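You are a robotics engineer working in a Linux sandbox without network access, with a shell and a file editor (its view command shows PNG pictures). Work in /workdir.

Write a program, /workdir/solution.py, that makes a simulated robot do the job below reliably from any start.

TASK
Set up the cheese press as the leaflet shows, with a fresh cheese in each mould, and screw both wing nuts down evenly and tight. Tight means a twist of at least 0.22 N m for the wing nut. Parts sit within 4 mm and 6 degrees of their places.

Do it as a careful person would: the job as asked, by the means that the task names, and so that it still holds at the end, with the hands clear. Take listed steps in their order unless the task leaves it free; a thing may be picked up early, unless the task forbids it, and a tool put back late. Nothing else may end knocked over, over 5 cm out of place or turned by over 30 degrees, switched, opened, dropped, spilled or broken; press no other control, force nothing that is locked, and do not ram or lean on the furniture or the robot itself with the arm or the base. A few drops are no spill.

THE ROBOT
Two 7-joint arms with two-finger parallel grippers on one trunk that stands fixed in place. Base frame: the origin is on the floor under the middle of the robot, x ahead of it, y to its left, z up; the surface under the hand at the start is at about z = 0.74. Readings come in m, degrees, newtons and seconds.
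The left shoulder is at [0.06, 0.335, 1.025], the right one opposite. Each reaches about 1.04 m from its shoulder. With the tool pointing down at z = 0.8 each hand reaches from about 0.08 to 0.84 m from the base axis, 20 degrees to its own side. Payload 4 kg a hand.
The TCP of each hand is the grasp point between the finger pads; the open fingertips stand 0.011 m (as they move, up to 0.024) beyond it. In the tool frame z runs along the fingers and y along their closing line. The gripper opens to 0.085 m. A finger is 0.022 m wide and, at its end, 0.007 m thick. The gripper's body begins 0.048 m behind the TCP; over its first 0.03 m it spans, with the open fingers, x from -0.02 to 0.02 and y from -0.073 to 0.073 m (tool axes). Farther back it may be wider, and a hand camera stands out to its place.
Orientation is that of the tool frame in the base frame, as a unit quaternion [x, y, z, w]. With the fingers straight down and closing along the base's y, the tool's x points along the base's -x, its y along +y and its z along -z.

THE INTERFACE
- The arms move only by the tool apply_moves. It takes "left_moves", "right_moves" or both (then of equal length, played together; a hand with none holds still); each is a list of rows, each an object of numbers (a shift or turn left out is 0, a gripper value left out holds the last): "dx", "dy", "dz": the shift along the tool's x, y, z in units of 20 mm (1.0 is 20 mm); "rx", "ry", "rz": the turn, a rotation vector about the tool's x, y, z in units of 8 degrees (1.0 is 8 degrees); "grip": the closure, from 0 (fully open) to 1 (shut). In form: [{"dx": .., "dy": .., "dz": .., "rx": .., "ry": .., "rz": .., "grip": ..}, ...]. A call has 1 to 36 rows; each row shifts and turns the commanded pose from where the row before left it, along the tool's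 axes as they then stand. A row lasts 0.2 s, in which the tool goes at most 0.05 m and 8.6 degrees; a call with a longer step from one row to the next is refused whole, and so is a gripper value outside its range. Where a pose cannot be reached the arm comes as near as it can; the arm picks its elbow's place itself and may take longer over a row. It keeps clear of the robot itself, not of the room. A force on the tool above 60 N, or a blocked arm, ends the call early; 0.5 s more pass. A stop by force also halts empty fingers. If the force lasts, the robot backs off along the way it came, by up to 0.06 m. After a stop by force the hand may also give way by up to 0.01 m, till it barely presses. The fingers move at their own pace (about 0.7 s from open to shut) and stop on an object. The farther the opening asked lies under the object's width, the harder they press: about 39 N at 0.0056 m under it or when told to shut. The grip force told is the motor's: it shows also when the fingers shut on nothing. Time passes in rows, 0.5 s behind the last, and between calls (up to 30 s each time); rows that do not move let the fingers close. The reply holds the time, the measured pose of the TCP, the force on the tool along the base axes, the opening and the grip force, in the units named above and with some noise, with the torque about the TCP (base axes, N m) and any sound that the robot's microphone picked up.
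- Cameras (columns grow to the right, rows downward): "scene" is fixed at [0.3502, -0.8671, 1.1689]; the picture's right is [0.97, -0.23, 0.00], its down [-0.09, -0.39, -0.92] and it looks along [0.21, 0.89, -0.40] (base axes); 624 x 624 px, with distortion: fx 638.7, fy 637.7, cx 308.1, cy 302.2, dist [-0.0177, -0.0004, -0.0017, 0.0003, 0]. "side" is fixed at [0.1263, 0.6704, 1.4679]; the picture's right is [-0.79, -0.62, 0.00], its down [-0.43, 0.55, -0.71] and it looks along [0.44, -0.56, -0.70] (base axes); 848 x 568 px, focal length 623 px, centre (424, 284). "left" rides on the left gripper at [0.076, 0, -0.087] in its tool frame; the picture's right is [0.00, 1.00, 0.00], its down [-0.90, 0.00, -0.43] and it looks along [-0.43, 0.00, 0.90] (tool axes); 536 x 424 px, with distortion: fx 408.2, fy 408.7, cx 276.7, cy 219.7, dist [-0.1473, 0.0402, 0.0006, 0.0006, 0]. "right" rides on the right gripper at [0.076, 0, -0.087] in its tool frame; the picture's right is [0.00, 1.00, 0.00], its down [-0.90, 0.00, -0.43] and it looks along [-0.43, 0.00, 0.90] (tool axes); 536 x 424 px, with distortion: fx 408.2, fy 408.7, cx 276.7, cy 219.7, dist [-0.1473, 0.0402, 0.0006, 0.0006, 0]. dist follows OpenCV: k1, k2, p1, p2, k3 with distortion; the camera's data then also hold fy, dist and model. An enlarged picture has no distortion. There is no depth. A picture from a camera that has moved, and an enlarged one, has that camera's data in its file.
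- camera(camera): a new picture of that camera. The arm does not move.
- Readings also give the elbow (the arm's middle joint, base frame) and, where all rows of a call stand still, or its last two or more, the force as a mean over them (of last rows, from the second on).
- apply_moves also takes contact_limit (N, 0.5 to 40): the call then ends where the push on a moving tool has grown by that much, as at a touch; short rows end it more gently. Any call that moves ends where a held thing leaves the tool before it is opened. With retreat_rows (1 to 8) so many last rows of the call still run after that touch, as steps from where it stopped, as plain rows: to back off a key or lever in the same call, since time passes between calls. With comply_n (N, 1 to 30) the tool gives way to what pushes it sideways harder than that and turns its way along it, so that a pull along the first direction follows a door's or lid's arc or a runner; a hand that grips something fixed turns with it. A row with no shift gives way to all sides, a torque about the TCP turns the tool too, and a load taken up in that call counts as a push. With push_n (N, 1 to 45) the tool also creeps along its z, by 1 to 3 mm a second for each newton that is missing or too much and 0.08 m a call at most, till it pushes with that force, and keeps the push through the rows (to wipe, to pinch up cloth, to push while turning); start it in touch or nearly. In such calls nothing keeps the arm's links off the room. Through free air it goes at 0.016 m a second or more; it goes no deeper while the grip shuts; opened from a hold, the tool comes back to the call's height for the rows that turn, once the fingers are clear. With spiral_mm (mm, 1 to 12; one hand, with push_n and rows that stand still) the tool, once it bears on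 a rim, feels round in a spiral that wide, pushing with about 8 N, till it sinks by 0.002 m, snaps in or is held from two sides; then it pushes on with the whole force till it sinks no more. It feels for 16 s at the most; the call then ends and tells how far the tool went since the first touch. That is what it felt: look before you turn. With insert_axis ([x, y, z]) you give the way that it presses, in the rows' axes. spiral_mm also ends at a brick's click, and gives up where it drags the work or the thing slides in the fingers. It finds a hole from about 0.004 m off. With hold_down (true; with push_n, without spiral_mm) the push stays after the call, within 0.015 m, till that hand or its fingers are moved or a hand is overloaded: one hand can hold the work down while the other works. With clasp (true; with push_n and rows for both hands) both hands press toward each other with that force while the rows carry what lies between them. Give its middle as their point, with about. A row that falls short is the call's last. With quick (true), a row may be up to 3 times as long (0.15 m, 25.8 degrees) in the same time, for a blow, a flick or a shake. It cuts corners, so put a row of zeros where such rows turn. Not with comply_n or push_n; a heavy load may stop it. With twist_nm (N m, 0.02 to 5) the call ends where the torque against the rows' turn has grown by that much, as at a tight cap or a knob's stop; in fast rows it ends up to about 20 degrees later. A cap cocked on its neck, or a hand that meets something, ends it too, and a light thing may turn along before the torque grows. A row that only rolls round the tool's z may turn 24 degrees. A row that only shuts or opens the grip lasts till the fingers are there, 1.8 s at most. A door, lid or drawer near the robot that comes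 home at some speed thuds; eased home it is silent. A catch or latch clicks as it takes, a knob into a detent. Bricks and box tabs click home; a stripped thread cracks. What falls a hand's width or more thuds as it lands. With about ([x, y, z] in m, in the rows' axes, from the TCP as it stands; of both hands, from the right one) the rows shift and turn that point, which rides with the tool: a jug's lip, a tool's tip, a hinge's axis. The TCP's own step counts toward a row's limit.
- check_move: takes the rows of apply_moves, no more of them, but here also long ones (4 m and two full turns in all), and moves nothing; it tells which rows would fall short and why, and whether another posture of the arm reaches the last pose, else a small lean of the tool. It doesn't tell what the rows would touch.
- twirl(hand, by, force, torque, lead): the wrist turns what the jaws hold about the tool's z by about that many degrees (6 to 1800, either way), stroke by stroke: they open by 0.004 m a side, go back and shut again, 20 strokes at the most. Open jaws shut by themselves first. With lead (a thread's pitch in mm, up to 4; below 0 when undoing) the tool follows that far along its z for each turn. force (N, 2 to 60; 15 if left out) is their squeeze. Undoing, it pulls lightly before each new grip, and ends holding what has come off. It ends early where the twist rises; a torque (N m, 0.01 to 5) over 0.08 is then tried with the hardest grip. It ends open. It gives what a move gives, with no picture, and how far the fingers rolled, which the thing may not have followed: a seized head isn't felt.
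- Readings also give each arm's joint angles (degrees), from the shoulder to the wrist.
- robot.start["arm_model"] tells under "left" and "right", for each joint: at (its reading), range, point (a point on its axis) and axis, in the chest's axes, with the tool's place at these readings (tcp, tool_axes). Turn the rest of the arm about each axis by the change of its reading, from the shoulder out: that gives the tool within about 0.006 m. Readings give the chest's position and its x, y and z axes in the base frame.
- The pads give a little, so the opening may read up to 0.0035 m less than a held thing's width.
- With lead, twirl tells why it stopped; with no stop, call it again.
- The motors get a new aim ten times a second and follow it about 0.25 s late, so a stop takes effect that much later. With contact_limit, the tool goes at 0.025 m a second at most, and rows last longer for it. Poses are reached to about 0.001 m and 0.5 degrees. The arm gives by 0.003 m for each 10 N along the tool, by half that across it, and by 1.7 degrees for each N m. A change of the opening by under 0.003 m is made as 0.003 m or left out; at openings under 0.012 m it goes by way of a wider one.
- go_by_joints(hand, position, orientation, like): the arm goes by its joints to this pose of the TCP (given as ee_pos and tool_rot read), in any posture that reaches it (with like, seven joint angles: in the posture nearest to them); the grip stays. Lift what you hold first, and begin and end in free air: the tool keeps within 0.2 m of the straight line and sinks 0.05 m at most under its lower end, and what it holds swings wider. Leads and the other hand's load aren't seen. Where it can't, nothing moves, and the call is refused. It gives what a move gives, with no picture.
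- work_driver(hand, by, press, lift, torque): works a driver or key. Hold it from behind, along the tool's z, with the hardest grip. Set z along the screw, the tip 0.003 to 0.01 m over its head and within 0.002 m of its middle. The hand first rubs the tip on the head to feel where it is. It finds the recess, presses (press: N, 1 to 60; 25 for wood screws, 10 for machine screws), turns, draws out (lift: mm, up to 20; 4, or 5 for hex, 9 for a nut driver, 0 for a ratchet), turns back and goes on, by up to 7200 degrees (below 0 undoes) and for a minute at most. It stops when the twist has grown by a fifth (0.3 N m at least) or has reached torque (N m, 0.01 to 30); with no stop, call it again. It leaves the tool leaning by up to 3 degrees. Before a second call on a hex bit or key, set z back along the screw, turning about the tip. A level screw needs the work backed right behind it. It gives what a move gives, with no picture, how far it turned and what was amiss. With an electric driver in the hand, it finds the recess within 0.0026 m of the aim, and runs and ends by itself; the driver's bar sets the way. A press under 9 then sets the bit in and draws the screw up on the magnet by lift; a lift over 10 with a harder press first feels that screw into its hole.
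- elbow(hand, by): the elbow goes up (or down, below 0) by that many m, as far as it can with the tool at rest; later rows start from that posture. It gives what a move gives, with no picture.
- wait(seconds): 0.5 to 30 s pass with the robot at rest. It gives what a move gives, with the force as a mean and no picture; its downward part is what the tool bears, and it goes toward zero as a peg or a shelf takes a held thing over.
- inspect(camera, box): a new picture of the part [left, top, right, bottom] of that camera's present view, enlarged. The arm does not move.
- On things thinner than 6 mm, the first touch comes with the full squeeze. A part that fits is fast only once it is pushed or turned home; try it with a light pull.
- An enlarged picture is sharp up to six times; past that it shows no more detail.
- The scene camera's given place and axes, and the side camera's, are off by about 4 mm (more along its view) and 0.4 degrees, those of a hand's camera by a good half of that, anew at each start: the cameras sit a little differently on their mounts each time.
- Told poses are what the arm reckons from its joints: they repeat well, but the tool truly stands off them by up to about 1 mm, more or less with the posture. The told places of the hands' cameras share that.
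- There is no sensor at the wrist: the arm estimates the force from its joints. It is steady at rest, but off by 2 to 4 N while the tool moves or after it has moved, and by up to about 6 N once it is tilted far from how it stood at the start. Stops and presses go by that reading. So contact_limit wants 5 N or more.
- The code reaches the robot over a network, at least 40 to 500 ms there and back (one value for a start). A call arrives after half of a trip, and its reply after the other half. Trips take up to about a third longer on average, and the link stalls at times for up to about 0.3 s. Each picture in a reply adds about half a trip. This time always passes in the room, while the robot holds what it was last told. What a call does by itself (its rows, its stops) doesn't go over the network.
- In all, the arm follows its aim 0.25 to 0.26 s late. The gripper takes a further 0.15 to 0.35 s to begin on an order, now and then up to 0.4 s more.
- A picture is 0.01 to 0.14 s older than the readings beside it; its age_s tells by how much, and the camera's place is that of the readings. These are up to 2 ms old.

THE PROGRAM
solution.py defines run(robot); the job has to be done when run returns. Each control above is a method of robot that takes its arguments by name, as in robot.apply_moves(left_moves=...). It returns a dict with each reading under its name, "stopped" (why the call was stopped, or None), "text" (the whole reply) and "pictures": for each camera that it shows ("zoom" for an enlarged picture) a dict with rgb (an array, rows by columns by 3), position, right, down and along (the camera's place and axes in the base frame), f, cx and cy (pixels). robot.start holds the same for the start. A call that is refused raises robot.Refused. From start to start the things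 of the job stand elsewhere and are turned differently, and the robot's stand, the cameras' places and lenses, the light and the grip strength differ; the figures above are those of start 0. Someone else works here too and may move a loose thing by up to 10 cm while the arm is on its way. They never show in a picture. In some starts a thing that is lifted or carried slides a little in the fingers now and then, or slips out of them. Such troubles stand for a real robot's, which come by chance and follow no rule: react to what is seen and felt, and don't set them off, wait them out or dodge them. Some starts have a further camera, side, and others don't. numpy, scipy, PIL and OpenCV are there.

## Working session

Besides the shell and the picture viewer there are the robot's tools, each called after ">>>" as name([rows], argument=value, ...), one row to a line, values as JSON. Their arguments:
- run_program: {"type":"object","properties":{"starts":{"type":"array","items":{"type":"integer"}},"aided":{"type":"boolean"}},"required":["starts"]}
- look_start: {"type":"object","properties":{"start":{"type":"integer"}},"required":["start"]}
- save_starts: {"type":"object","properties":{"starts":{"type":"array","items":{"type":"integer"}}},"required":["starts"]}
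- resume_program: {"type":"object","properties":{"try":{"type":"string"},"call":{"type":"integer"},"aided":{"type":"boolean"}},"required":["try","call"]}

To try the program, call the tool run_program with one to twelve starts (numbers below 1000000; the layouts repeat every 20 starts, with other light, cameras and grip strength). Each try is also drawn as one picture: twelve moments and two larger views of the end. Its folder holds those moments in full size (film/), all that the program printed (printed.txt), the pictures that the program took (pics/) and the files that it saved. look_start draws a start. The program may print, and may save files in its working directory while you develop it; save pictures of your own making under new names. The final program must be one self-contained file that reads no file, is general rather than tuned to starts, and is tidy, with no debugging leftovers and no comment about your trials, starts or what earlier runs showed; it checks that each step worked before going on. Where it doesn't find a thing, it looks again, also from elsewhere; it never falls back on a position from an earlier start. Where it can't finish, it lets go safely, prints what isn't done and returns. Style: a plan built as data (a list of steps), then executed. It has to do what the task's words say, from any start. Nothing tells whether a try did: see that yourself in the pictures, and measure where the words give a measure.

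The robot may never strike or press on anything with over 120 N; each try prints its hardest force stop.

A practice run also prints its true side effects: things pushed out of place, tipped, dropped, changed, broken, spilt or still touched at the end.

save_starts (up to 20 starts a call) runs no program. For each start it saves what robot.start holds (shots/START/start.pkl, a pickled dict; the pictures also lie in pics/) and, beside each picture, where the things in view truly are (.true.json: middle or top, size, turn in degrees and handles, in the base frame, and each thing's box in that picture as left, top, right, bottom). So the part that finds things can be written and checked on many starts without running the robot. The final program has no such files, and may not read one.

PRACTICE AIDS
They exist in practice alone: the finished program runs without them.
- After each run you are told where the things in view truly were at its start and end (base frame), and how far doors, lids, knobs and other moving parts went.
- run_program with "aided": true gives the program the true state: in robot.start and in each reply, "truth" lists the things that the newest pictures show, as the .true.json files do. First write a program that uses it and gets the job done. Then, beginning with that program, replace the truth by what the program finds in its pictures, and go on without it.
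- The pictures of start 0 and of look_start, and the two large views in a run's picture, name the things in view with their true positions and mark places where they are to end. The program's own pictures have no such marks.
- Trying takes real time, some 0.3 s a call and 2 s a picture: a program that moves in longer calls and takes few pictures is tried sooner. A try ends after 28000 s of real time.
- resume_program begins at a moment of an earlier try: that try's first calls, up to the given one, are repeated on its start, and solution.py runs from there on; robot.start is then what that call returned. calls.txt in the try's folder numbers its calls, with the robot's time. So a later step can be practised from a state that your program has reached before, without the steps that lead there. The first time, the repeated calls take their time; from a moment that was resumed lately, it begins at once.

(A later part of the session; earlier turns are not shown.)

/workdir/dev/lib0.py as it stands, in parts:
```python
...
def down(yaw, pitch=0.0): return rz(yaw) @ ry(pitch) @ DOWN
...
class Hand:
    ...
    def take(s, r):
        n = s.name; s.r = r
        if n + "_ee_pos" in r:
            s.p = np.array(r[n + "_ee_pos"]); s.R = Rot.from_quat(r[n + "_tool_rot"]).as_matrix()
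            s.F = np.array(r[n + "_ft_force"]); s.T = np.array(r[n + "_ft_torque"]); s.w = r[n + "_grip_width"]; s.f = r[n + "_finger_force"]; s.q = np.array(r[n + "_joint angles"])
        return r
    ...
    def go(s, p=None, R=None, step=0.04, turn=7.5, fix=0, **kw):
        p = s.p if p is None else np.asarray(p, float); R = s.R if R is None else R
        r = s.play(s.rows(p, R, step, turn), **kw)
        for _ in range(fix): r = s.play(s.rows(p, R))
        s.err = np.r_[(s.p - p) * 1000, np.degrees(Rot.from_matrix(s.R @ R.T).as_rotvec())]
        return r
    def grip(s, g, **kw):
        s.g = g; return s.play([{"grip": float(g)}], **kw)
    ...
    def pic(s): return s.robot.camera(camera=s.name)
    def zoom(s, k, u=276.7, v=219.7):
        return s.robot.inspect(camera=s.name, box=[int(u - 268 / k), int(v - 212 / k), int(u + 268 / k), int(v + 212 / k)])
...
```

```bash
cd /workdir; d=$(ls -d runs/* | tail -1); echo $d; cut -c1-200 $d/printed.txt
```

```text
runs/005_start0
gripped whey pan left p [0.4265 0.1405 0.7701] F [-1.4  0.2 -0.3] T [-0.11 -0.02  0.19] w 0.0029 f 34.5 t 13.5
lifted left p [0.426  0.1399 0.8098] F [-0.7 -0.2 -2.1] T [ 0.26 -0.01 -0.09] w 0.0029 f 34.0 t 15.0
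    {'name': 'whey pan', 'centre': [0.471, 0.117, 0.79], 'size': [0.182, 0.094, 0.02], 'yaw': -93.0, 'tilt': 0, 'foot_top_z': [0.779, 0.8]}
    hover whey pan uv [0. 0.] z [0.789, 0.81] yaw -89.0 tilt 0
STOP stopped in row 9 (left hand): the force on the tool changed by as much as was asked; the commanded pose now lies on the row's line, as far along as the tool got
   placed dz 5.900000000000016 dF [0.5 0.1 2.4] xy [ 0.842  -0.1941]
    down whey pan uv [-0.0175  0.9998] z [0.766, 0.786] yaw -89.0 tilt 0
    END whey pan uv [0. 0.] z [0.766, 0.786] yaw -89.0 tilt 0
gripped draining board right p [ 0.4482 -0.0936  0.7813] F [-1.1  2.8 -1.8] T [-0.41 -0.03 -0.06] w 0.0139 f 39.0 t 46.7
lifted right p [ 0.4487 -0.094   0.8217] F [-1.1  1.2 -4.9] T [-0.11 -0.15 -0.11] w 0.0139 f 39.0 t 48.2
    {'name': 'draining board', 'centre': [0.448, -0.094, 0.799], 'size': [0.173, 0.085, 0.036], 'yaw': -96.0, 'tilt': 0, 'foot_top_z': [0.781, 0.817]}
    hover draining board uv [ 0.0175 -0.9998] z [0.792, 0.83] yaw -89.0 tilt 0
STOP stopped in row 9 (right hand): the force on the tool changed by as much as was asked; the commanded pose now lies on the row's line, as far along as the tool got
   placed dz 7.70000000000004 dF [1.7 1.2 2.3] xy [ 0.1 -0.2]
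    down draining board uv [ 0.0175 -0.9998] z [0.77, 0.806] yaw -89.0 tilt 0
    END draining board uv [ 0.0175 -0.9998] z [0.77, 0.806] yaw -89.0 tilt 0
gripped cheese mould left p [0.4565 0.2775 0.7839] F [ 0.1 -0.2 -0.4] T [0.27 0.02 0.04] w 0.06 f 38.6 t 82.1
lifted left p [0.457  0.2775 0.824 ] F [-1.1 -0.7 -1. ] T [ 0.21 -0.18 -0.09] w 0.06 f 38.5 t 83.8
    {'name': 'cheese mould', 'centre': [0.458, 0.278, 0.805], 'size': [0.06, 0.06, 0.05], 'yaw': -74.0, 'tilt': 0, 'foot_top_z': [0.78, 0.83]}
    hover cheese mould uv [-46.0104   0.197 ] z [0.8, 0.851] yaw -69.0 tilt 1
STOP stopped in row 9 (left hand): the force on the tool changed by as much as was asked; the commanded pose now lies on the row's line, as far along as the tool got
   placed dz 7.699999999999929 dF [ 0.4 -0.4  2. ] xy [ 0.1972 -0.007 ]
    down cheese mould uv [-46.0279   1.1969] z [0.778, 0.828] yaw -69.0 tilt 0
    END cheese mould uv [-46.0104   0.197 ] z [0.778, 0.828] yaw -69.0 tilt 0
gripped cheese mould left p [0.5976 0.3944 0.7834] F [-0.5 -0.1 -0.6] T [0.17 0.01 0.16] w 0.0597 f 38.6 t 115.8
lifted left p [0.5975 0.3945 0.824 ] F [-0.3  0.2 -0.6] T [0.2  0.15 0.03] w 0.0597 f 38.5 t 117.4
    {'name': 'cheese mould', 'centre': [0.598, 0.394, 0.806], 'size': [0.06, 0.06, 0.05], 'yaw': -21.0, 'tilt': 0, 'foot_top_z': [0.781, 0.831]}
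    hover cheese mould uv [45.0106 -0.2145] z [0.799, 0.85] yaw -20.0 tilt 1
STOP stopped in row 8 (left hand): the force on the tool changed by as much as was asked; the commanded pose now lies on the row's line, as far along as the tool got
   placed dz 7.900000000000018 dF [-1.2 -0.9  0.2] xy [ 0.5028 -0.393 ]
    down cheese mould uv [44.9931  0.7854] z [0.778, 0.828] yaw -20.0 tilt 0
    END cheese mould uv [45.0106 -0.2145] z [0.778, 0.828] yaw -21.0 tilt 0
   cheese 0.0515 0.0516 0.0
   cheese 0.0505 0.0505 0.1
   cheese 0.0495 0.0505 2.7
gripped fresh cheese left p [0.5041 0.4113 0.7905] F [ 0.9  0.3 -0.6] T [-0.19  0.14  0.18] w 0.0505 f 2.7 t 150.1
lifted left p [0.5037 0.4109 0.8299] F [-0.1  0.5 -1.7] T [0.19 0.06 0.04] w 0.0505 f 2.7 t 151.7
    {'name': 'fresh cheese', 'centre': [0.504, 0.41, 0.802], 'size': [0.051, 0.051, 0.044], 'yaw': -9.0, 'tilt': 0, 'foot_top_z': [0.78, 0.824]}
    hover fresh cheese uv [-47.0277   1.1794] z [0.84, 0.884] yaw -8.0 tilt 0
   placed dz 0.23101454284790712 dF [ 0.4 -1.2  0.8] xy [0.7 0.1]
    down fresh cheese uv [-47.0452   2.1793] z [0.8, 0.845] yaw -8.0 tilt 1
    END fresh cheese uv [-47.0452   2.1793] z [0.778, 0.822] yaw -9.0 tilt 0
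   cheese 0.0515 0.0513 0.0
   cheese 0.0505 0.0505 1.1
   cheese 0.0495 0.0505 3.0
gripped fresh cheese left p [0.583  0.2324 0.791 ] F [-0.7 -0.2  0.7] T [ 0.1  -0.28  0.3 ] w 0.0505 f 3.0 t 187.2
lifted left p [0.5827 0.232  0.8307] F [ 0.3 -0.2 -1.7] T [0.21 0.03 0.11] w 0.0505 f 3.3 t 189.0
    {'name': 'fresh cheese', 'centre': [0.583, 0.231, 0.802], 'size': [0.051, 0.051, 0.044], 'yaw': -120.0, 'tilt': 0, 'foot_top_z': [0.78, 0.824]}
    hover fresh cheese uv [44.0108 -0.2319] z [0.84, 0.884] yaw -119.0 tilt 0
   placed dz 0.4310145428478851 dF [-0.4 -1.1  0.8] xy [-0.3  0.3]
    down fresh cheese uv [44.0108 -0.2319] z [0.8, 0.844] yaw -118.0 tilt 0
    END fresh cheese uv [44.0108 -0.2319] z [0.778, 0.822] yaw -119.0 tilt 0
gripped follower left p [0.749  0.2018 0.7783] F [-0.6 -0.1  0.4] T [ 0.17 -0.07  0.14] w 0.0157 f 38.8 t 216.0
lifted left p [0.7493 0.2022 0.819 ] F [ 0.3  0.3 -1.7] T [ 0.24 -0.09 -0.2 ] w 0.0157 f 38.8 t 217.6
    {'name': 'follower', 'centre': [0.749, 0.202, 0.797], 'size': [0.052, 0.052, 0.031], 'yaw': -89.0, 'tilt': 0, 'foot_top_z': [0.781, 0.812]}
    hover follower uv [-46.0279   1.1969] z [0.852, 0.883] yaw -88.0 tilt 0
STOP stopped in row 10 (left hand): the force on the tool changed by as much as was asked; the commanded pose now lies on the row's line, as far along as the tool got
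   placed dz -0.29999999999985594 dF [0.2 0.4 1.1] xy [ 0.2 -0.1]
    down follower uv [-47.0277   1.1794] z [0.822, 0.853] yaw -88.0 tilt 0
    END follower uv [-47.0277   1.1794] z [0.822, 0.853] yaw -88.0 tilt 0
gripped follower left p [0.4292 0.4281 0.7796] F [ 1.1  0.2 -1. ] T [0.3  0.14 0.1 ] w 0.0159 f 38.8 t 239.2
lifted left p [0.4293 0.4283 0.8197] F [-0.3 -0.1 -1.6] T [ 0.17 -0.08  0.02] w 0.0159 f 38.9 t 240.8
    {'name': 'follower', 'centre': [0.429, 0.428, 0.795], 'size': [0.052, 0.052, 0.031], 'yaw': 79.0, 'tilt': 0, 'foot_top_z': [0.78, 0.811]}
    hover follower uv [44.0108 -0.2319] z [0.852, 0.884] yaw 80.0 tilt 0
STOP stopped in row 10 (left hand): the force on the tool changed by as much as was asked; the commanded pose now lies on the row's line, as far along as the tool got
   placed dz 0.10000000000010001 dF [-0.4  1.2  1.7] xy [0.5 0.1]
    down follower uv [44.0108 -0.2319] z [0.822, 0.853] yaw 79.0 tilt 0
    END follower uv [44.0108 -0.2319] z [0.822, 0.853] yaw 79.0 tilt 0
gripped pusher block right p [ 0.7002 -0.2494  0.7732] F [ 1.4  0.7 -1.2] T [-0.03  0.3  -0.1 ] w 0.0377 f 38.7 t 268.1
STOP stopped in row 5 (right hand): the held thing left the tool; the commanded pose is now the measured one
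lifted right p [ 0.6997 -0.2494  0.8126] F [-0.2 -1.  -2.1] T [ 0.28  0.04 -0.07] w 0.0 f 31.5 t 269.6
    {'name': 'pusher block', 'centre': [0.699, -0.249, 0.755], 'size': [0.038, 0.038, 0.03], 'yaw': 60.0, 'tilt': 0, 'foot_top_z': [0.74, 0.77]}
    hover pusher block uv [-279.5284   85.1345] z [0.74, 0.77] yaw 60.0 tilt 0
STOP stopped in row 10 (right hand): the force on the tool changed by as much as was asked; the commanded pose now lies on the row's line, as far along as the tool got
   placed dz 10.500000000000176 dF [0.4 0.2 1. ] xy [0.7 0.5]
    down pusher block uv [-279.5284   85.1345] z [0.74, 0.77] yaw 60.0 tilt 0
    END pusher block uv [-279.5284   85.1345] z [0.74, 0.77] yaw 60.0 tilt 0
gripped pusher block right p [ 0.5339 -0.27    0.7721] F [ 0.1  1.  -0.9] T [-0.02 -0.01 -0.15] w 0.038 f 38.8 t 298.8
lifted right p [ 0.5344 -0.2705  0.8126] F [ 0.7  0.4 -2.2] T [-0.02  0.19 -0.05] w 0.038 f 38.2 t 300.4
    {'name': 'pusher block', 'centre': [0.534, -0.27, 0.795], 'size': [0.038, 0.038, 0.03], 'yaw': -80.0, 'tilt': 0, 'foot_top_z': [0.78, 0.81]}
    hover pusher block uv [-47.0103   0.1796] z [0.872, 0.903] yaw -78.0 tilt 0
STOP stopped in row 12 (right hand): the force on the tool changed by as much as was asked; the commanded pose now lies on the row's line, as far along as the tool got
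   placed dz 0.9000000000000119 dF [-1.8  1.7  0.9] xy [-0.7  0. ]
    down pusher block uv [-46.0104   0.197 ] z [0.834, 0.864] yaw -79.0 tilt 0
    END pusher block uv [-46.0104   0.197 ] z [0.834, 0.864] yaw -79.0 tilt 0
gripped crossbar right p [0.7141 0.0182 0.8309] F [-1.1  0.3 -1.6] T [ 0.   -0.16 -0.03] w 0.0 f 31.4 t 330.4
lifted right p [0.7126 0.0174 0.8551] F [-0.4  0.6 -3.5] T [ 0.07 -0.01 -0.02] w 0.0 f 31.3 t 331.7
    {'name': 'crossbar', 'centre': [0.751, -0.016, 0.75], 'size': [0.276, 0.034, 0.02], 'yaw': 90.0, 'tilt': 0, 'foot_top_z': [0.74, 0.76]}
    hover crossbar uv [-47.4714 141.193 ] z [0.74, 0.76] yaw 90.0 tilt 0
   placed dz -5.900000000000127 dF [1.6 0.7 3.7] xy [0.1726 0.2076]
    down crossbar uv [-47.4714 141.193 ] z [0.74, 0.76] yaw 90.0 tilt 0
    END crossbar uv [-47.4714 141.193 ] z [0.74, 0.76] yaw 90.0 tilt 0
gripped washer right p [ 0.609  -0.2212  0.7797] F [1.4 2.1 1.7] T [-0.21  0.26 -0.08] w 0.0281 f 39.2 t 358.6
lifted right p [ 0.6088 -0.2212  0.82  ] F [-0.3  0.3 -1.6] T [ 0.    0.07 -0.04] w 0.0281 f 38.4 t 360.2
    {'name': 'washer', 'centre': [0.609, -0.221, 0.799], 'size': [0.028, 0.028, 0.004], 'yaw': -87.0, 'tilt': 0, 'foot_top_z': [0.797, 0.801]}
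    hover washer uv [113.0177  -0.0276] z [0.787, 0.804] yaw -80.0 tilt 25
STOP stopped in row 3 (right hand): the force on the tool changed by as much as was asked; the commanded pose now lies on the row's line, as far along as the tool got
   placed dz 26.900000000000148 dF [ 0.3 -0.2  3.5] xy [-0.193  -0.4825]
    down washer uv [113.0177  -0.0276] z [0.783, 0.8] yaw -80.0 tilt 23
    END washer uv [116.0347  -0.9751] z [0.767, 0.795] yaw -71.0 tilt 48
gripped washer right p [ 0.6108 -0.2703  0.779 ] F [ 1.2 -0.2  0.1] T [ 0.07  0.18 -0.07] w 0.0281 f 38.5 t 391.0
lifted right p [ 0.6109 -0.2709  0.8191] F [-0.4  0.5 -0.4] T [ 0.06  0.   -0.08] w 0.0281 f 38.8 t 392.5
    {'name': 'washer', 'centre': [0.611, -0.272, 0.8], 'size': [0.028, 0.028, 0.004], 'yaw': -87.0, 'tilt': 0, 'foot_top_z': [0.797, 0.802]}
    hover washer uv [-116.0347    0.9751] z [0.792, 0.796] yaw -86.0 tilt 1
STOP stopped in row 6 (right hand): the force on the tool changed by as much as was asked; the commanded pose now lies on the row's line, as far along as the tool got
   placed dz 15.999999999999904 dF [-2.4  0.6  1.6] xy [0.093  0.4825]
    down washer uv [-115.0174   -0.0073] z [0.779, 0.783] yaw -86.0 tilt 1
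    END washer uv [-117.9646   -3.0592] z [0.765, 0.777] yaw -93.0 tilt 16
```

```bash
cd /workdir; ls -l --time-style=full-iso runs/005_start0/pics | awk '{print $7,$9}' | grep png | sed -n '1,8p;40,60p'; ls -l --time-style=full-iso runs/005_start0 runs/004_start0 runs/003_start0| awk '{print $7,$9}'; sed -n '275,300p' runs/005_start0/calls.txt
```

```text
00:00:00.000000000 000_left.png
00:00:00.000000000 000_right.png
00:00:00.000000000 000_scene.png
00:00:00.000000000 000_side.png
00:00:00.000000000 006_left.png
00:00:00.000000000 015_left.png
00:00:00.000000000 025_left.png
00:00:00.000000000 030_left.png
00:00:00.000000000 273_right.png
00:00:00.000000000 277_right.png
00:00:00.000000000 289_right.png
00:00:00.000000000 294_right.png
00:00:00.000000000 299_right.png
00:00:00.000000000 303_right.png
00:00:00.000000000 318_right.png
00:00:00.000000000 327_right.png
00:00:00.000000000 331_right.png
00:00:00.000000000 336_right.png
00:00:00.000000000 347_right.png
00:00:00.000000000 357_right.png
00:00:00.000000000 361_right.png
00:00:00.000000000 366_right.png
00:00:00.000000000 379_right.png
00:00:00.000000000 388_right.png
00:00:00.000000000 392_right.png
 
 
00:00:00.000000000 calls.txt
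15:36:42.279924306 film
00:00:00.000000000 film.png
15:34:28.828661739 pics
15:36:30.494083461 printed.txt
15:34:28.511255922 solution.py
 
 
 
00:00:00.000000000 calls.txt
15:42:16.231938392 film
00:00:00.000000000 film.png
15:42:01.635937776 log.pkl
15:42:01.622643403 pics
15:41:42.171936955 printed.txt
15:38:05.252813478 solution.py
 
 
 
00:00:00.000000000 calls.txt
16:02:58.175990775 film
00:00:00.000000000 film.png
16:02:30.102915090 pics
16:02:30.103989591 printed.txt
15:49:53.657518008 solution.py
275 328.0 s apply_moves
276 328.8 s apply_moves
277 330.4 s apply_moves
278 331.7 s apply_moves
279 331.8 s camera
280 333.1 s apply_moves
281 334.7 s apply_moves
282 335.4 s apply_moves
283 336.2 s apply_moves
284 337.0 s apply_moves
285 337.7 s apply_moves
286 338.5 s apply_moves
287 339.3 s apply_moves
288 339.3 s camera
289 342.7 s apply_moves
290 344.1 s apply_moves
291 344.9 s apply_moves
292 344.9 s camera
293 345.9 s apply_moves
294 348.3 s apply_moves
295 349.6 s apply_moves
296 349.7 s camera
297 350.6 s apply_moves
298 351.4 s apply_moves
299 352.2 s apply_moves
300 352.9 s apply_moves
```

View /workdir/runs/005_start0/film.png

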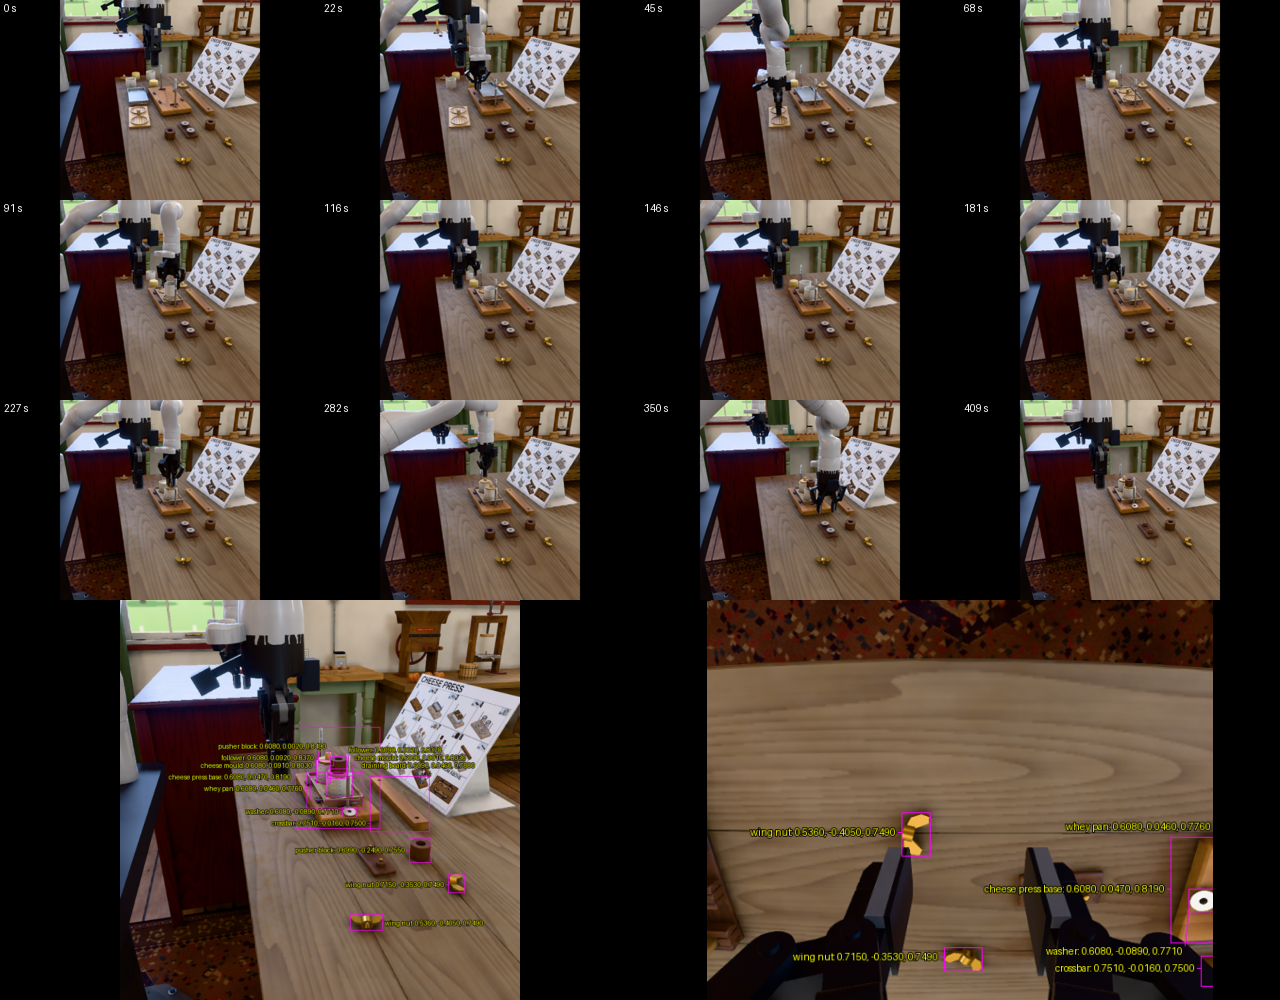

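```bash
cd /workdir
cat > dev/e4.py <<'EOF'
import time
def run(robot):
    L, H = Hand(robot, "left"), Hand(robot, "right"); log = []; t0 = time.time(); print("start", t0)
    def tk(tag):
        nonlocal t0
        print(tag, round(time.time() - t0, 2), H.r["clock"]); t0 = time.time()
    H.go([0.5, -0.3, 0.95], down(0)); tk("move")
    def shot(tag):
        c = robot.start["pictures"]["scene"]; d = H.p + [0, 0, 0.1] - c["position"]; z = d @ c["along"]
        u, v = c["f"] * (d @ c["right"]) / z + c["cx"], c["f"] * (d @ c["down"]) / z + c["cy"]; k = 0.15 * c["f"] / z
        r = robot.inspect(camera="scene", box=[max(0,int(u - k)), max(0,int(v - k)), int(u + k), int(v + k)]); log.append((tag, r["pictures"]["zoom"], H.p, H.R)); tk("inspect")
    c = robot.start["pictures"]["scene"]["position"]; a = np.degrees(np.arctan2(-0.3 - c[1], 0.5 - c[0]))
    H.go([0.5, -0.3, 0.88], down(a - 90)); shot("side")
    H.go([0.5, -0.3, 0.88], down(a - 180)); tk("turn"); shot("back")
    H.grip(0.6); tk("grip"); shot("back half")
    H.pic(); tk("pic"); H.zoom(3); tk("zoom"); H.take(robot.wait(seconds=10)); tk("wait")
    print(robot.check_move(right_moves=[{"dx": 1}])["text"]); tk("check")
    pickle.dump(log, open("log.pkl", "wb")); print("end", time.time())
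EOF
cat dev/lib0.py dev/e4.py > solution.py
```

```text
(no output)
```

>>> run_program(starts=[6,14,15], aided=true)

```text
start 6: the program ran to its end; ended at 21 s after 11 calls; force stops 0; side effects: none; picture: runs/006_start6/film.png
truly, at the start (base frame, m): cheese press base middle [0.549, 0.104, 0.819], turned -81.0 degrees; whey pan middle [0.354, 0.25, 0.75], turned 94.0 degrees; draining board middle [0.349, 0.012, 0.758], turned 91.0 degrees; cheese mould middle [0.443, 0.431, 0.765], turned 3.0 degrees; fresh cheese middle [0.498, 0.315, 0.762], turned -146.0 degrees; follower middle [0.614, 0.414, 0.755], turned -77.0 degrees; pusher block middle [0.318, -0.143, 0.755], turned 92.0 degrees; washer middle [0.508, -0.136, 0.759], turned -87.0 degrees; cheese mould middle [0.339, 0.499, 0.765], turned -50.0 degrees; fresh cheese middle [0.435, 0.529, 0.762], turned 45.0 degrees; follower middle [0.535, 0.442, 0.755], turned -106.0 degrees; pusher block middle [0.328, -0.307, 0.755], turned -36.0 degrees; washer middle [0.511, -0.186, 0.759], turned -87.0 degrees; crossbar middle [0.607, -0.223, 0.75], turned 91.0 degrees; wing nut middle [0.389, -0.202, 0.749], turned 33.0 degrees; wing nut middle [0.464, -0.267, 0.749], turned 152.0 degrees
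truly, at the end (base frame, m): cheese press base middle [0.549, 0.104, 0.819], turned -81.0 degrees; whey pan middle [0.354, 0.25, 0.75], turned 94.0 degrees; draining board middle [0.349, 0.012, 0.758], turned 91.0 degrees; cheese mould middle [0.443, 0.431, 0.765], turned 3.0 degrees; fresh cheese middle [0.498, 0.315, 0.762], turned -146.0 degrees; follower middle [0.614, 0.414, 0.755], turned -77.0 degrees; pusher block middle [0.318, -0.143, 0.755], turned 92.0 degrees; washer middle [0.508, -0.136, 0.759], turned -87.0 degrees; cheese mould middle [0.339, 0.499, 0.765], turned -50.0 degrees; fresh cheese middle [0.435, 0.529, 0.762], turned 45.0 degrees; follower middle [0.535, 0.442, 0.755], turned -106.0 degrees; pusher block middle [0.328, -0.307, 0.755], turned -36.0 degrees; washer middle [0.511, -0.186, 0.759], turned -87.0 degrees; crossbar middle [0.607, -0.223, 0.75], turned 91.0 degrees; wing nut middle [0.389, -0.202, 0.749], turned 33.0 degrees; wing nut middle [0.464, -0.267, 0.749], turned 152.0 degrees
start 1798473935.2526827
move 1.99 2.0
inspect 2.36 3.5
turn 2.92 6.8
inspect 1.02 6.8
grip 1.65 8.8
inspect 0.77 8.8
pic 0.65 8.8
zoom 0.63 8.8
wait 9.35 20.3
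every row is in reach
check 0.6 20.3
end 1798473957.1995022

start 14: the program ran to its end; ended at 20 s after 11 calls; force stops 0; side effects: none; picture: runs/006_start14/film.png
truly, at the start (base frame, m): cheese press base middle [0.611, -0.036, 0.819], turned -88.0 degrees; whey pan middle [0.45, 0.108, 0.75], turned -100.0 degrees; draining board middle [0.457, -0.122, 0.758], turned -86.0 degrees; cheese mould middle [0.569, 0.187, 0.765], turned 65.0 degrees; fresh cheese middle [0.57, 0.403, 0.762], turned -108.0 degrees; follower middle [0.689, 0.203, 0.755], turned 2.0 degrees; pusher block middle [0.746, -0.349, 0.755], turned -58.0 degrees; washer middle [0.57, -0.241, 0.759], turned -105.0 degrees; cheese mould middle [0.441, 0.347, 0.765], turned -56.0 degrees; fresh cheese middle [0.536, 0.285, 0.762], turned 173.0 degrees; follower middle [0.704, 0.346, 0.755], turned 151.0 degrees; pusher block middle [0.648, -0.397, 0.755], turned 52.0 degrees; washer middle [0.557, -0.29, 0.759], turned -105.0 degrees; crossbar middle [0.743, -0.144, 0.75], turned 96.0 degrees; wing nut middle [0.455, -0.298, 0.749], turned -19.0 degrees; wing nut middle [0.821, -0.189, 0.749], turned 103.0 degrees
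truly, at the end (base frame, m): cheese press base middle [0.611, -0.036, 0.819], turned -88.0 degrees; whey pan middle [0.45, 0.108, 0.75], turned -100.0 degrees; draining board middle [0.457, -0.122, 0.758], turned -86.0 degrees; cheese mould middle [0.569, 0.187, 0.765], turned 65.0 degrees; fresh cheese middle [0.57, 0.403, 0.762], turned -108.0 degrees; follower middle [0.689, 0.203, 0.755], turned 2.0 degrees; pusher block middle [0.746, -0.349, 0.755], turned -58.0 degrees; washer middle [0.57, -0.241, 0.759], turned -105.0 degrees; cheese mould middle [0.441, 0.347, 0.765], turned -56.0 degrees; fresh cheese middle [0.536, 0.285, 0.762], turned 173.0 degrees; follower middle [0.704, 0.346, 0.755], turned 151.0 degrees; pusher block middle [0.648, -0.397, 0.755], turned 52.0 degrees; washer middle [0.557, -0.29, 0.759], turned -105.0 degrees; crossbar middle [0.743, -0.144, 0.75], turned 96.0 degrees; wing nut middle [0.455, -0.298, 0.749], turned -19.0 degrees; wing nut middle [0.821, -0.189, 0.749], turned 103.0 degrees
start 1798473935.2410486
move 1.33 1.4
inspect 2.61 3.2
turn 2.93 6.5
inspect 1.04 6.5
grip 1.82 8.5
inspect 0.77 8.5
pic 0.64 8.5
zoom 0.54 8.5
wait 9.13 19.7
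every row is in reach
check 0.49 19.7
end 1798473956.5528898

start 15: the program ran to its end; ended at 21 s after 11 calls; force stops 0; side effects: none; picture: runs/006_start15/film.png
truly, at the start (base frame, m): cheese press base middle [0.57, 0.02, 0.819], turned -90.0 degrees; whey pan middle [0.41, 0.103, 0.75], turned -92.0 degrees; draining board middle [0.395, -0.222, 0.758], turned -111.0 degrees; cheese mould middle [0.408, 0.313, 0.765], turned 173.0 degrees; fresh cheese middle [0.626, 0.261, 0.762], turned -139.0 degrees; follower middle [0.711, 0.155, 0.755], turned 102.0 degrees; pusher block middle [0.53, -0.268, 0.755], turned -81.0 degrees; washer middle [0.614, -0.234, 0.759], turned -80.0 degrees; cheese mould middle [0.507, 0.399, 0.765], turned -109.0 degrees; fresh cheese middle [0.367, 0.404, 0.762], turned -151.0 degrees; follower middle [0.688, 0.397, 0.755], turned 49.0 degrees; pusher block middle [0.487, -0.367, 0.755], turned -69.0 degrees; washer middle [0.623, -0.283, 0.759], turned -80.0 degrees; crossbar middle [0.752, -0.312, 0.75], turned -91.0 degrees; wing nut middle [0.706, -0.125, 0.749], turned -3.0 degrees; wing nut middle [0.432, -0.453, 0.749], turned 103.0 degrees
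truly, at the end (base frame, m): cheese press base middle [0.57, 0.02, 0.819], turned -90.0 degrees; whey pan middle [0.41, 0.103, 0.75], turned -92.0 degrees; draining board middle [0.395, -0.222, 0.758], turned -111.0 degrees; cheese mould middle [0.408, 0.313, 0.765], turned 173.0 degrees; fresh cheese middle [0.626, 0.261, 0.762], turned -139.0 degrees; follower middle [0.711, 0.155, 0.755], turned 102.0 degrees; pusher block middle [0.53, -0.268, 0.755], turned -81.0 degrees; washer middle [0.614, -0.234, 0.759], turned -80.0 degrees; cheese mould middle [0.507, 0.399, 0.765], turned -109.0 degrees; fresh cheese middle [0.367, 0.404, 0.762], turned -151.0 degrees; follower middle [0.688, 0.397, 0.755], turned 49.0 degrees; pusher block middle [0.487, -0.367, 0.755], turned -69.0 degrees; washer middle [0.623, -0.283, 0.759], turned -80.0 degrees; crossbar middle [0.752, -0.312, 0.75], turned -91.0 degrees; wing nut middle [0.706, -0.125, 0.749], turned -3.0 degrees; wing nut middle [0.432, -0.453, 0.749], turned 103.0 degrees
start 1798473935.4806247
move 1.22 1.3
inspect 2.68 3.0
turn 3.4 6.8
inspect 1.07 6.8
grip 1.53 8.7
inspect 0.91 8.7
pic 0.86 8.7
zoom 0.7 8.7
wait 9.47 20.6
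every row is in reach
check 0.58 20.6
end 1798473957.9070468
```

```bash
cd /workdir; ls runs
```

```text
002_start0
003_start0
004_start0
005_start0
006_start14
006_start15
006_start6
```

```bash
cd /workdir; cat > dev/g3.py <<'EOF'
import pickle, numpy as np, cv2, sys
log=pickle.load(open('/workdir/runs/006_start14/log.pkl','rb'))
out=[]
for (t,p,P0,R),ax in zip(log,(0,1,1)):
    xs=np.arange(-0.13,0.13,0.0005); zs=np.arange(-0.25,0.05,0.0005)
    P=P0+xs[None,:,None]*R[:,ax]+zs[:,None,None]*R[:,2]-p['position']
    z=P@p['along']; U=p['f']*(P@p['right'])/z+p['cx']; V=p['f']*(P@p['down'])/z+p['cy']
    im=cv2.remap(p['rgb'][:,:,::-1],U.astype('f4'),V.astype('f4'),cv2.INTER_LINEAR)
    im=(255*(im/255.)**0.55).astype('u1'); ov=im.copy()
    for k in range(20,520,40): cv2.line(ov,(k,0),(k,999),(0,255,0) if k==260 else (255,0,0),1)
    for k in range(20,600,40): cv2.line(ov,(0,k),(999,k),(0,255,0) if k==500 else (255,0,0),1)
    out.append(cv2.addWeighted(im,0.7,ov,0.3,0))
cv2.imwrite('/workdir/dev/m1.png',np.hstack(out))
EOF
python3 dev/g3.py
```

```text
(no output)
```

View /workdir/dev/m1.png

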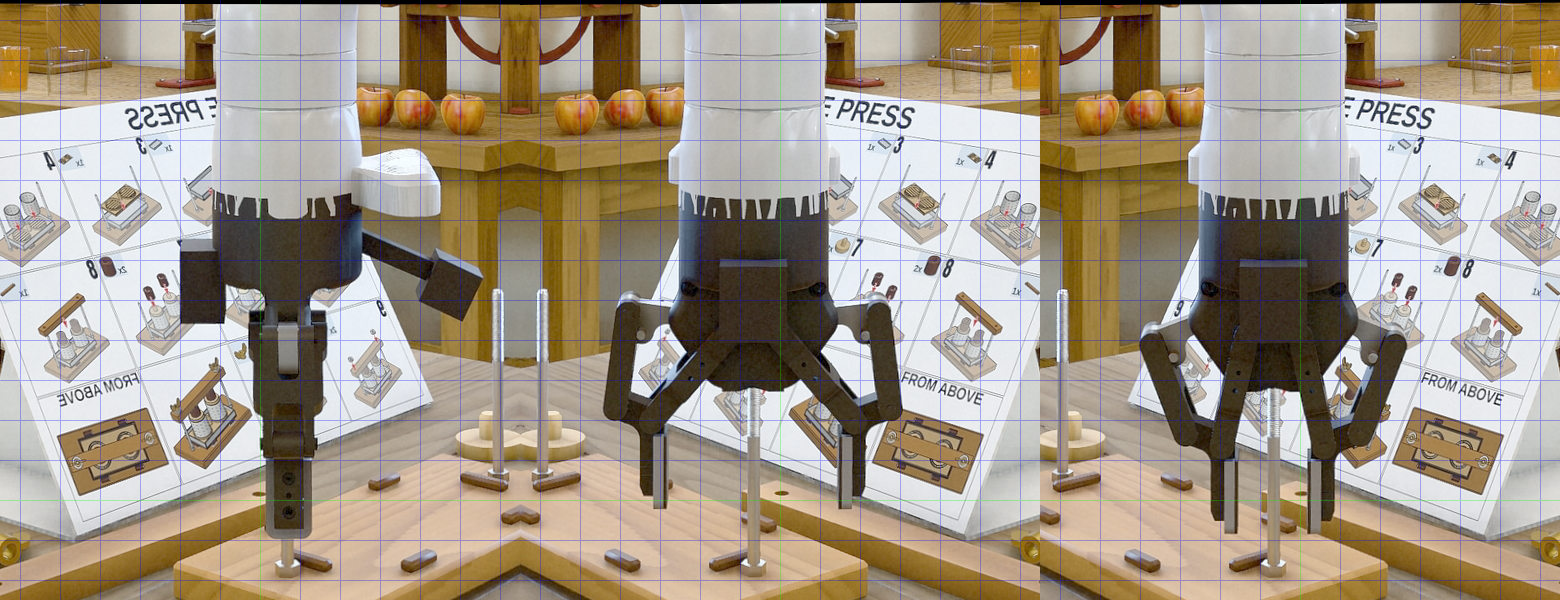

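```bash
cd /workdir
cat > dev/lib1.py <<'EOF'
import numpy as np, cv2, pickle
from scipy.spatial.transform import Rotation as Rot
np.set_printoptions(precision=4, suppress=True, linewidth=170)
DOWN = np.diag([-1.0, 1.0, -1.0]); UP = np.array([0, 0, 1.0])
def rz(d): return Rot.from_euler("z", d, degrees=True).as_matrix()
def ry(d): return Rot.from_euler("y", d, degrees=True).as_matrix()
def down(yaw, pitch=0.0): return rz(yaw) @ ry(pitch) @ DOWN
def wrap(a, period=360.0): return (a + period / 2) % period - period / 2
def fold(a): return wrap(a, 180)
def ext(w): return 0.024 - 0.057 + np.sqrt(0.057**2 - max(w/2 - 0.0063, 0)**2)
def G(w): return float(np.clip(1 - w / 0.0853, 0, 1))
CAM = np.array([0.076, 0, -0.087]); CAMZ = np.array([-0.43, 0, 0.903])
def things(r, name): return [t for t in r["truth"] if t["name"] == name]
def near(r, name, p): return min(things(r, name), key=lambda t: np.linalg.norm(np.array(t["centre"])[:2] - np.asarray(p)[:2]))
def split(R):
    axis = np.cross(-UP, R[:, 2]); s = np.linalg.norm(axis)
    lean = axis / max(s, 1e-9) * np.arctan2(s, -R[2, 2])
    x = -(Rot.from_rotvec(-lean).as_matrix() @ R)[:, 0]
    return np.degrees(np.arctan2(x[1], x[0])), lean
class Hand:
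    def __init__(s, robot, name):
        s.robot, s.name = robot, name; s.side = 1 if name == "left" else -1; s.sh = np.array([0.06, 0.335 * s.side, 1.025])
        s.take(robot.start if name + "_ee_pos" in robot.start else robot.wait(seconds=0.5)); s.sync()
    def sync(s): s.cp, s.cR, s.n = s.p.copy(), s.R.copy(), 1
    def take(s, r):
        n = s.name; s.r = r
        if n + "_ee_pos" in r:
            s.p = np.array(r[n + "_ee_pos"]); s.R = Rot.from_quat(r[n + "_tool_rot"]).as_matrix()
            s.F = np.array(r[n + "_ft_force"]); s.T = np.array(r[n + "_ft_torque"]); s.w = r[n + "_grip_width"]; s.f = r[n + "_finger_force"]; s.q = np.array(r[n + "_joint angles"])
        return r
    def radial(s, p, R):
        d = p - 0.3094 * R[:, 2] - s.sh; return np.degrees(np.arctan2(d[1], d[0]))
    def heading(s, p, R): return wrap(split(R)[0] - s.radial(p, R) - 180)
    def path(s, p, R, step, turn, short=False):
        (y0, l0), (y1, l1) = split(s.cR), split(R)
        q = -s.side * s.q[6]; h0 = q + wrap(s.heading(s.cp, s.cR) - q)
        dy = s.heading(p, R) - h0 + s.radial(p, R) - s.radial(s.cp, s.cR)
        if short or abs(wrap(y1 - y0)) < 10: dy = wrap(y1 - y0)
        n = max(1, int(np.ceil(max(np.linalg.norm(p - s.cp) / step, np.hypot(dy, np.degrees(np.linalg.norm(l1 - l0))) / turn))))
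        return [(s.cp + (p - s.cp) * t, Rot.from_rotvec(l0 + (l1 - l0) * t).as_matrix() @ down(y0 + dy * t)) for t in np.arange(1, n + 1) / n]
    def rows(s, poses):
        out, p0, R0 = [], s.cp, s.cR
        for p, R in poses:
            v = np.r_[R0.T @ (p - p0) / 0.02, np.degrees(Rot.from_matrix(R0.T @ R).as_rotvec()) / 8]
            out.append(dict(zip(("dx", "dy", "dz", "rx", "ry", "rz"), map(float, v)))); p0, R0 = p, R
        return out
    def raw(s, rows, **kw):
        r = s.take(s.robot.apply_moves(**{s.name + "_moves": rows}, **kw)); s.sync(); return r
    def play(s, poses, free=True, **kw):
        for i in range(0, len(poses), 36):
            part = poses[i:i + 36]
            r = s.take(s.robot.apply_moves(**{s.name + "_moves": s.rows(part)}, **kw)); s.cp, s.cR = part[-1]
            s.err = np.r_[(s.p - s.cp) * 1000, np.degrees(Rot.from_matrix(s.R @ s.cR.T).as_rotvec())]
            if r["stopped"]: print("STOP", r["stopped"][:110]); s.sync(); break
            if np.linalg.norm(s.err[:3]) > 4: print("SHORT", s.err)
            if free:
                s.n = min(s.n + 1, 4); s.cp = s.cp + (s.p - s.cp) / s.n; s.cR = Rot.from_rotvec(np.radians(s.err[3:]) / s.n).as_matrix() @ s.cR
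        return r
    def go(s, p=None, R=None, step=0.045, turn=8.0, short=False, **kw):
        return s.play(s.path(s.cp if p is None else np.asarray(p, float), s.cR if R is None else R, step, turn, short), **kw)
    def grip(s, g): return s.take(s.robot.apply_moves(**{s.name + "_moves": [{"grip": float(g)}]}))
    def pic(s): return s.robot.camera(camera=s.name)
    def zoom(s, k, u=276.7, v=219.7):
        return s.robot.inspect(camera=s.name, box=[int(u - 268 / k), int(v - 212 / k), int(u + 268 / k), int(min(424,v + 212 / k))])
    def show(s, tag=""): print(tag, "p", s.p, "F", s.F, "T", s.T, "w", s.w, "f", s.f, "q7", s.q[6], "t", s.r.get("clock"))
def travel(h, p, R, z=0.97):
    if h.p[2] < z - 0.01: h.go(np.r_[h.cp[:2], z])
    h.go(np.r_[p[:2], z], R); h.go(p, R)
EOF
cat > dev/e5.py <<'EOF'
def run(robot):
    L, H = Hand(robot, "left"), Hand(robot, "right")
    s = H.r
    B = things(s, "cheese press base")[0]; b = np.array(B["centre"])[:2]; by = fold(B["yaw"] - 90)
    U = rz(by)[:2, 1]; V = rz(by)[:2, 0]
    def tell(h, name, p, tag):
        t = near(h.r, name, p); d = np.array(t["centre"])[:2] - b
        print("   ", tag, name, "uv", np.array([d @ U, d @ V]) * 1000, "z", t["foot_top_z"], "yaw", t["yaw"], "tilt", t["tilt"])
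    def pick(h, name, xy, z, R, op):
        h.grip(G(op)); travel(h, np.r_[xy, z + 0.045], R); h.pic(); h.go(np.r_[xy, z], R, step=0.01); print("   err", h.err)
        h.grip(1); h.show("gripped " + name); z0 = h.p[2]
        h.go(h.cp + [0, 0, 0.04], step=0.01); h.pic(); print("   ", near(h.r, name, xy))
        return z0 if h.w > 0.002 else None
    def place(h, name, xy, z, R, op, drop=False, hover=0.03):
        travel(h, np.r_[xy, z + hover], R, 0.99); h.pic(); tell(h, name, xy, "hover"); F0 = h.F
        r = h.go(np.r_[xy, z - (0 if drop else 0.002)], R, step=0.004, contact_limit=6, free=False); print("   placed dz", (h.p[2] - z) * 1000, "dF", h.F - F0, "xy", h.p[:2]-xy); tell(h, name, xy, "down")
        h.grip(G(op)); h.go(np.r_[h.cp[:2], 0.97], R); h.pic(); tell(h, name, xy, "END")
    L.go(np.r_[L.p[:2], 1.0]); L.go([0.42, 0.4, 1.0], down(90))
    for t, k in zip(things(s, "pusher block"), (1, -1)):
        z0 = None
        while z0 is None:
            t = near(H.r, "pusher block", t["centre"]); z0 = pick(H, "pusher block", t["centre"][:2], 0.750 + ext(0.038), down(-45), 0.06)
        m = near(H.r, "follower", b + k * 0.046 * U)
        place(H, "pusher block", np.array(m["centre"][:2]), z0 + 0.834 - 0.74, down(by - 45), 0.05, hover=0.04)
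    t = things(s, "crossbar")[0]; y = fold(t["yaw"] - 90); off = np.array([0, -0.05, 0])
    z0 = None
    while z0 is None:
        t = things(H.r, "crossbar")[0]; y = fold(t["yaw"] - 90)
        z0 = pick(H, "crossbar", np.array(t["centre"][:2]) + (rz(y) @ off)[:2], 0.742 + ext(0.034) * 0.966 + 0.003, down(y + 90, -15), 0.055)
    place(H, "crossbar", b + (rz(by) @ off)[:2], z0 + 0.864 - 0.74, down(by + 90, -15), 0.05, hover=0.045)
    for t, k in zip(things(s, "washer"), (1, -1)):
        z0 = pick(H, "washer", t["centre"][:2], 0.7555 + ext(0.028), down(-90), 0.045)
        place(H, "washer", b + k * 0.115 * U, z0 + 0.884 - 0.757 + 0.003, down(by - 90), 0.04, True, 0.02)
    H.go([0.5, -0.35, 0.97], down(-90)); print("CALL before nuts", H.r["clock"])
    t = near(H.r, "wing nut", (0.536, -0.405)); u = rz(t["yaw"] - 90)[:, 0]
    c = np.array(t["centre"]) + u * 0.002; yaw = t["yaw"] + 90
    R = down(yaw - 180, 50); a, bb = 0.0045, 0.006
    print("tool z", R[:, 2], "u", u, "heading", H.heading(c, R))
    off = np.array([-0.011 + bb, 0, ext(0.048) - a]); p = c - R @ off
    H.grip(G(0.06)); travel(H, p + [0, 0, 0.04], R); H.pic(); H.go(p, R, step=0.008); H.show("at nut"); print(H.err); H.grip(1); H.show("grip"); H.pic()
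    H.go(p + [0, 0, 0.05], step=0.01); H.pic(); print(near(H.r, "wing nut", c))
    R2 = down(yaw - 180, -40); c2 = np.r_[c[:2], 0.74 + 0.0135]; p2 = c2 - R2 @ off
    H.go(p2 + [0, 0, 0.05], R2); H.pic(); print(near(H.r, "wing nut", c)); H.show("turned")
    H.go(p2 - [0, 0, 0.001], step=0.004, contact_limit=6, free=False); H.show("down"); print(H.p - p2, near(H.r, "wing nut", c))
    H.grip(G(0.06)); print(near(H.r, "wing nut", c)); H.go(p2 + [0, 0, 0.06], R2); H.pic(); print(near(H.r, "wing nut", c))
EOF
cat dev/lib1.py dev/e5.py > solution.py; awk '$2>252 && $2<264' runs/005_start0/calls.txt
```

```text
211 252.3 s apply_moves
212 254.2 s apply_moves
213 254.2 s camera
214 256.6 s apply_moves
215 258.0 s apply_moves
216 260.9 s apply_moves
217 263.1 s apply_moves
218 263.1 s camera
219 263.9 s apply_moves
```

>>> resume_program(try="005_start0", call=212, aided=true)

```text
start 0: the program crashed; ended at 405 s after 111 calls; force stops 0; side effects: none; picture: runs/007_start0/film.png
truly, at the start (base frame, m): cheese press base middle [0.609, 0.029, 0.819], turned -89.0 degrees; whey pan middle [0.471, 0.118, 0.75], turned -93.0 degrees; draining board middle [0.448, -0.094, 0.758], turned -96.0 degrees; cheese mould middle [0.457, 0.278, 0.765], turned -74.0 degrees; fresh cheese middle [0.504, 0.411, 0.762], turned -9.0 degrees; follower middle [0.749, 0.202, 0.755], turned -89.0 degrees; pusher block middle [0.7, -0.249, 0.755], turned 70.0 degrees; washer middle [0.609, -0.221, 0.759], turned -87.0 degrees; cheese mould middle [0.598, 0.394, 0.765], turned -21.0 degrees; fresh cheese middle [0.583, 0.232, 0.762], turned -120.0 degrees; follower middle [0.429, 0.428, 0.755], turned 78.0 degrees; pusher block middle [0.534, -0.27, 0.755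], turned -80.0 degrees; washer middle [0.611, -0.271, 0.759], turned -87.0 degrees; crossbar middle [0.751, -0.016, 0.75], turned 90.0 degrees; wing nut middle [0.715, -0.353, 0.749], turned 65.0 degrees; wing nut middle [0.536, -0.405, 0.749], turned 165.0 degrees
truly, at the end (base frame, m): cheese press base middle [0.585, 0.038, 0.819], turned -89.0 degrees; whey pan middle [0.584, 0.038, 0.776], turned -89.0 degrees; draining board middle [0.582, 0.038, 0.788], turned -89.0 degrees; cheese mould middle [0.582, -0.008, 0.803], turned -70.0 degrees; fresh cheese middle [0.581, -0.008, 0.8], turned -9.0 degrees; follower middle [0.583, -0.007, 0.837], turned -92.0 degrees; pusher block middle [0.552, 0.036, 0.798], turned -136.0 degrees; washer middle [0.62, 0.121, 0.788], turned -9.0 degrees; cheese mould middle [0.581, 0.083, 0.803], turned -21.0 degrees; fresh cheese middle [0.579, 0.083, 0.8], turned -119.0 degrees; follower middle [0.58, 0.083, 0.837], turned 77.0 degrees; pusher block middle [0.582, -0.007, 0.849], turned -125.0 degrees; washer middle [0.611, -0.257, 0.759], turned -86.0 degrees; crossbar middle [0.747, 0.001, 0.75], turned 82.0 degrees; wing nut middle [0.715, -0.353, 0.749], turned 65.0 degrees; wing nut middle [0.536, -0.405, 0.749], turned 165.0 degrees
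-15.8076 -113.8      -0.5058   -1.3986    4.6222]
SHORT [  1.8274 -15.4076 -75.8      0.2185  -1.5267   3.7838]
    hover crossbar uv [-16.98    -1.2965] z [0.831, 0.86] yaw 95.0 tilt 2
STOP stopped in row 3 (right hand): the force on the tool changed by as much as was asked; the commanded pose now l
   placed dz -30.49999999999997 dF [ -3.5   9.1 -11.2] xy [ 0.0029 -0.015 ]
    down crossbar uv [-16.9974  -0.2967] z [0.831, 0.86] yaw 95.0 tilt 2
    END crossbar uv [-30.4042 137.4903] z [0.74, 0.76] yaw 82.0 tilt 0
   err [-1.3    -0.9    -0.8775  0.      0.     -0.081 ]
gripped washer p [ 0.6081 -0.2209  0.7788] F [0.5 1.5 0.5] T [-0.18  0.2  -0.12] w 0.0281 f 39.2 q7 51.3 t 379.1
    {'name': 'washer', 'centre': [0.608, -0.222, 0.798], 'size': [0.028, 0.028, 0.004], 'yaw': -87.0, 'tilt': 0, 'foot_top_z': [0.796, 0.8]}
SHORT [ -1.593  -63.6825  -1.6     -0.162   -0.0014  -0.1092]
SHORT [ -0.393  -47.6825  -0.3      0.2438  -0.0789  -0.1896]
    hover washer uv [67.0247 -0.8304] z [0.907, 0.911] yaw -87.0 tilt 0
SHORT [ -0.993  -35.6825  -0.2      0.2438  -0.0789  -0.1896]
   placed dz -0.200000000000089 dF [0.  0.9 1.1] xy [-0.001  -0.0357]
    down washer uv [79.0403 -1.6208] z [0.887, 0.891] yaw -87.0 tilt 0
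SHORT [ -1.893  -36.5825 -22.2      0.3256  -0.1592  -0.1896]
    END washer uv [91.794  12.6039] z [0.786, 0.79] yaw -9.0 tilt 180
SHORT [ -2.2197 -27.9369 -16.2      0.3259  -0.1998  -0.1422]
SHORT [  0.     -19.2    -12.      -0.081   -0.4052   0.1621]
SHORT [  0.1    -15.2    -10.0775  -0.081   -0.081   -0.    ]
SHORT [ -0.2    -11.4     -7.3775  -0.1621  -0.       0.1621]
   err [ -0.2    -11.4     -7.3775  -0.1621  -0.       0.1621]
gripped washer p [ 0.6108 -0.2824  0.7718] F [0.6 0.5 1.1] T [ 0.04  0.15 -0.02] w 0.0 f 27.7 q7 63.7 t 403.1
SHORT [ 0.15   -9.25   -5.0331 -0.0405 -0.081   0.1216]
    {'name': 'washer', 'centre': [0.611, -0.257, 0.759], 'size': [0.028, 0.028, 0.004], 'yaw': -86.0, 'tilt': 0, 'foot_top_z': [0.757, 0.761]}
Traceback (most recent call last):
  File "solution.py", line 101, in run
    place(H, "washer", b + k * 0.115 * U, z0 + 0.884 - 0.757 + 0.003, down(by - 90), 0.04, True, 0.02)
                                          ~~~^~~~~~~
TypeError: unsupported operand type(s) for +: 'NoneType' and 'float'
```

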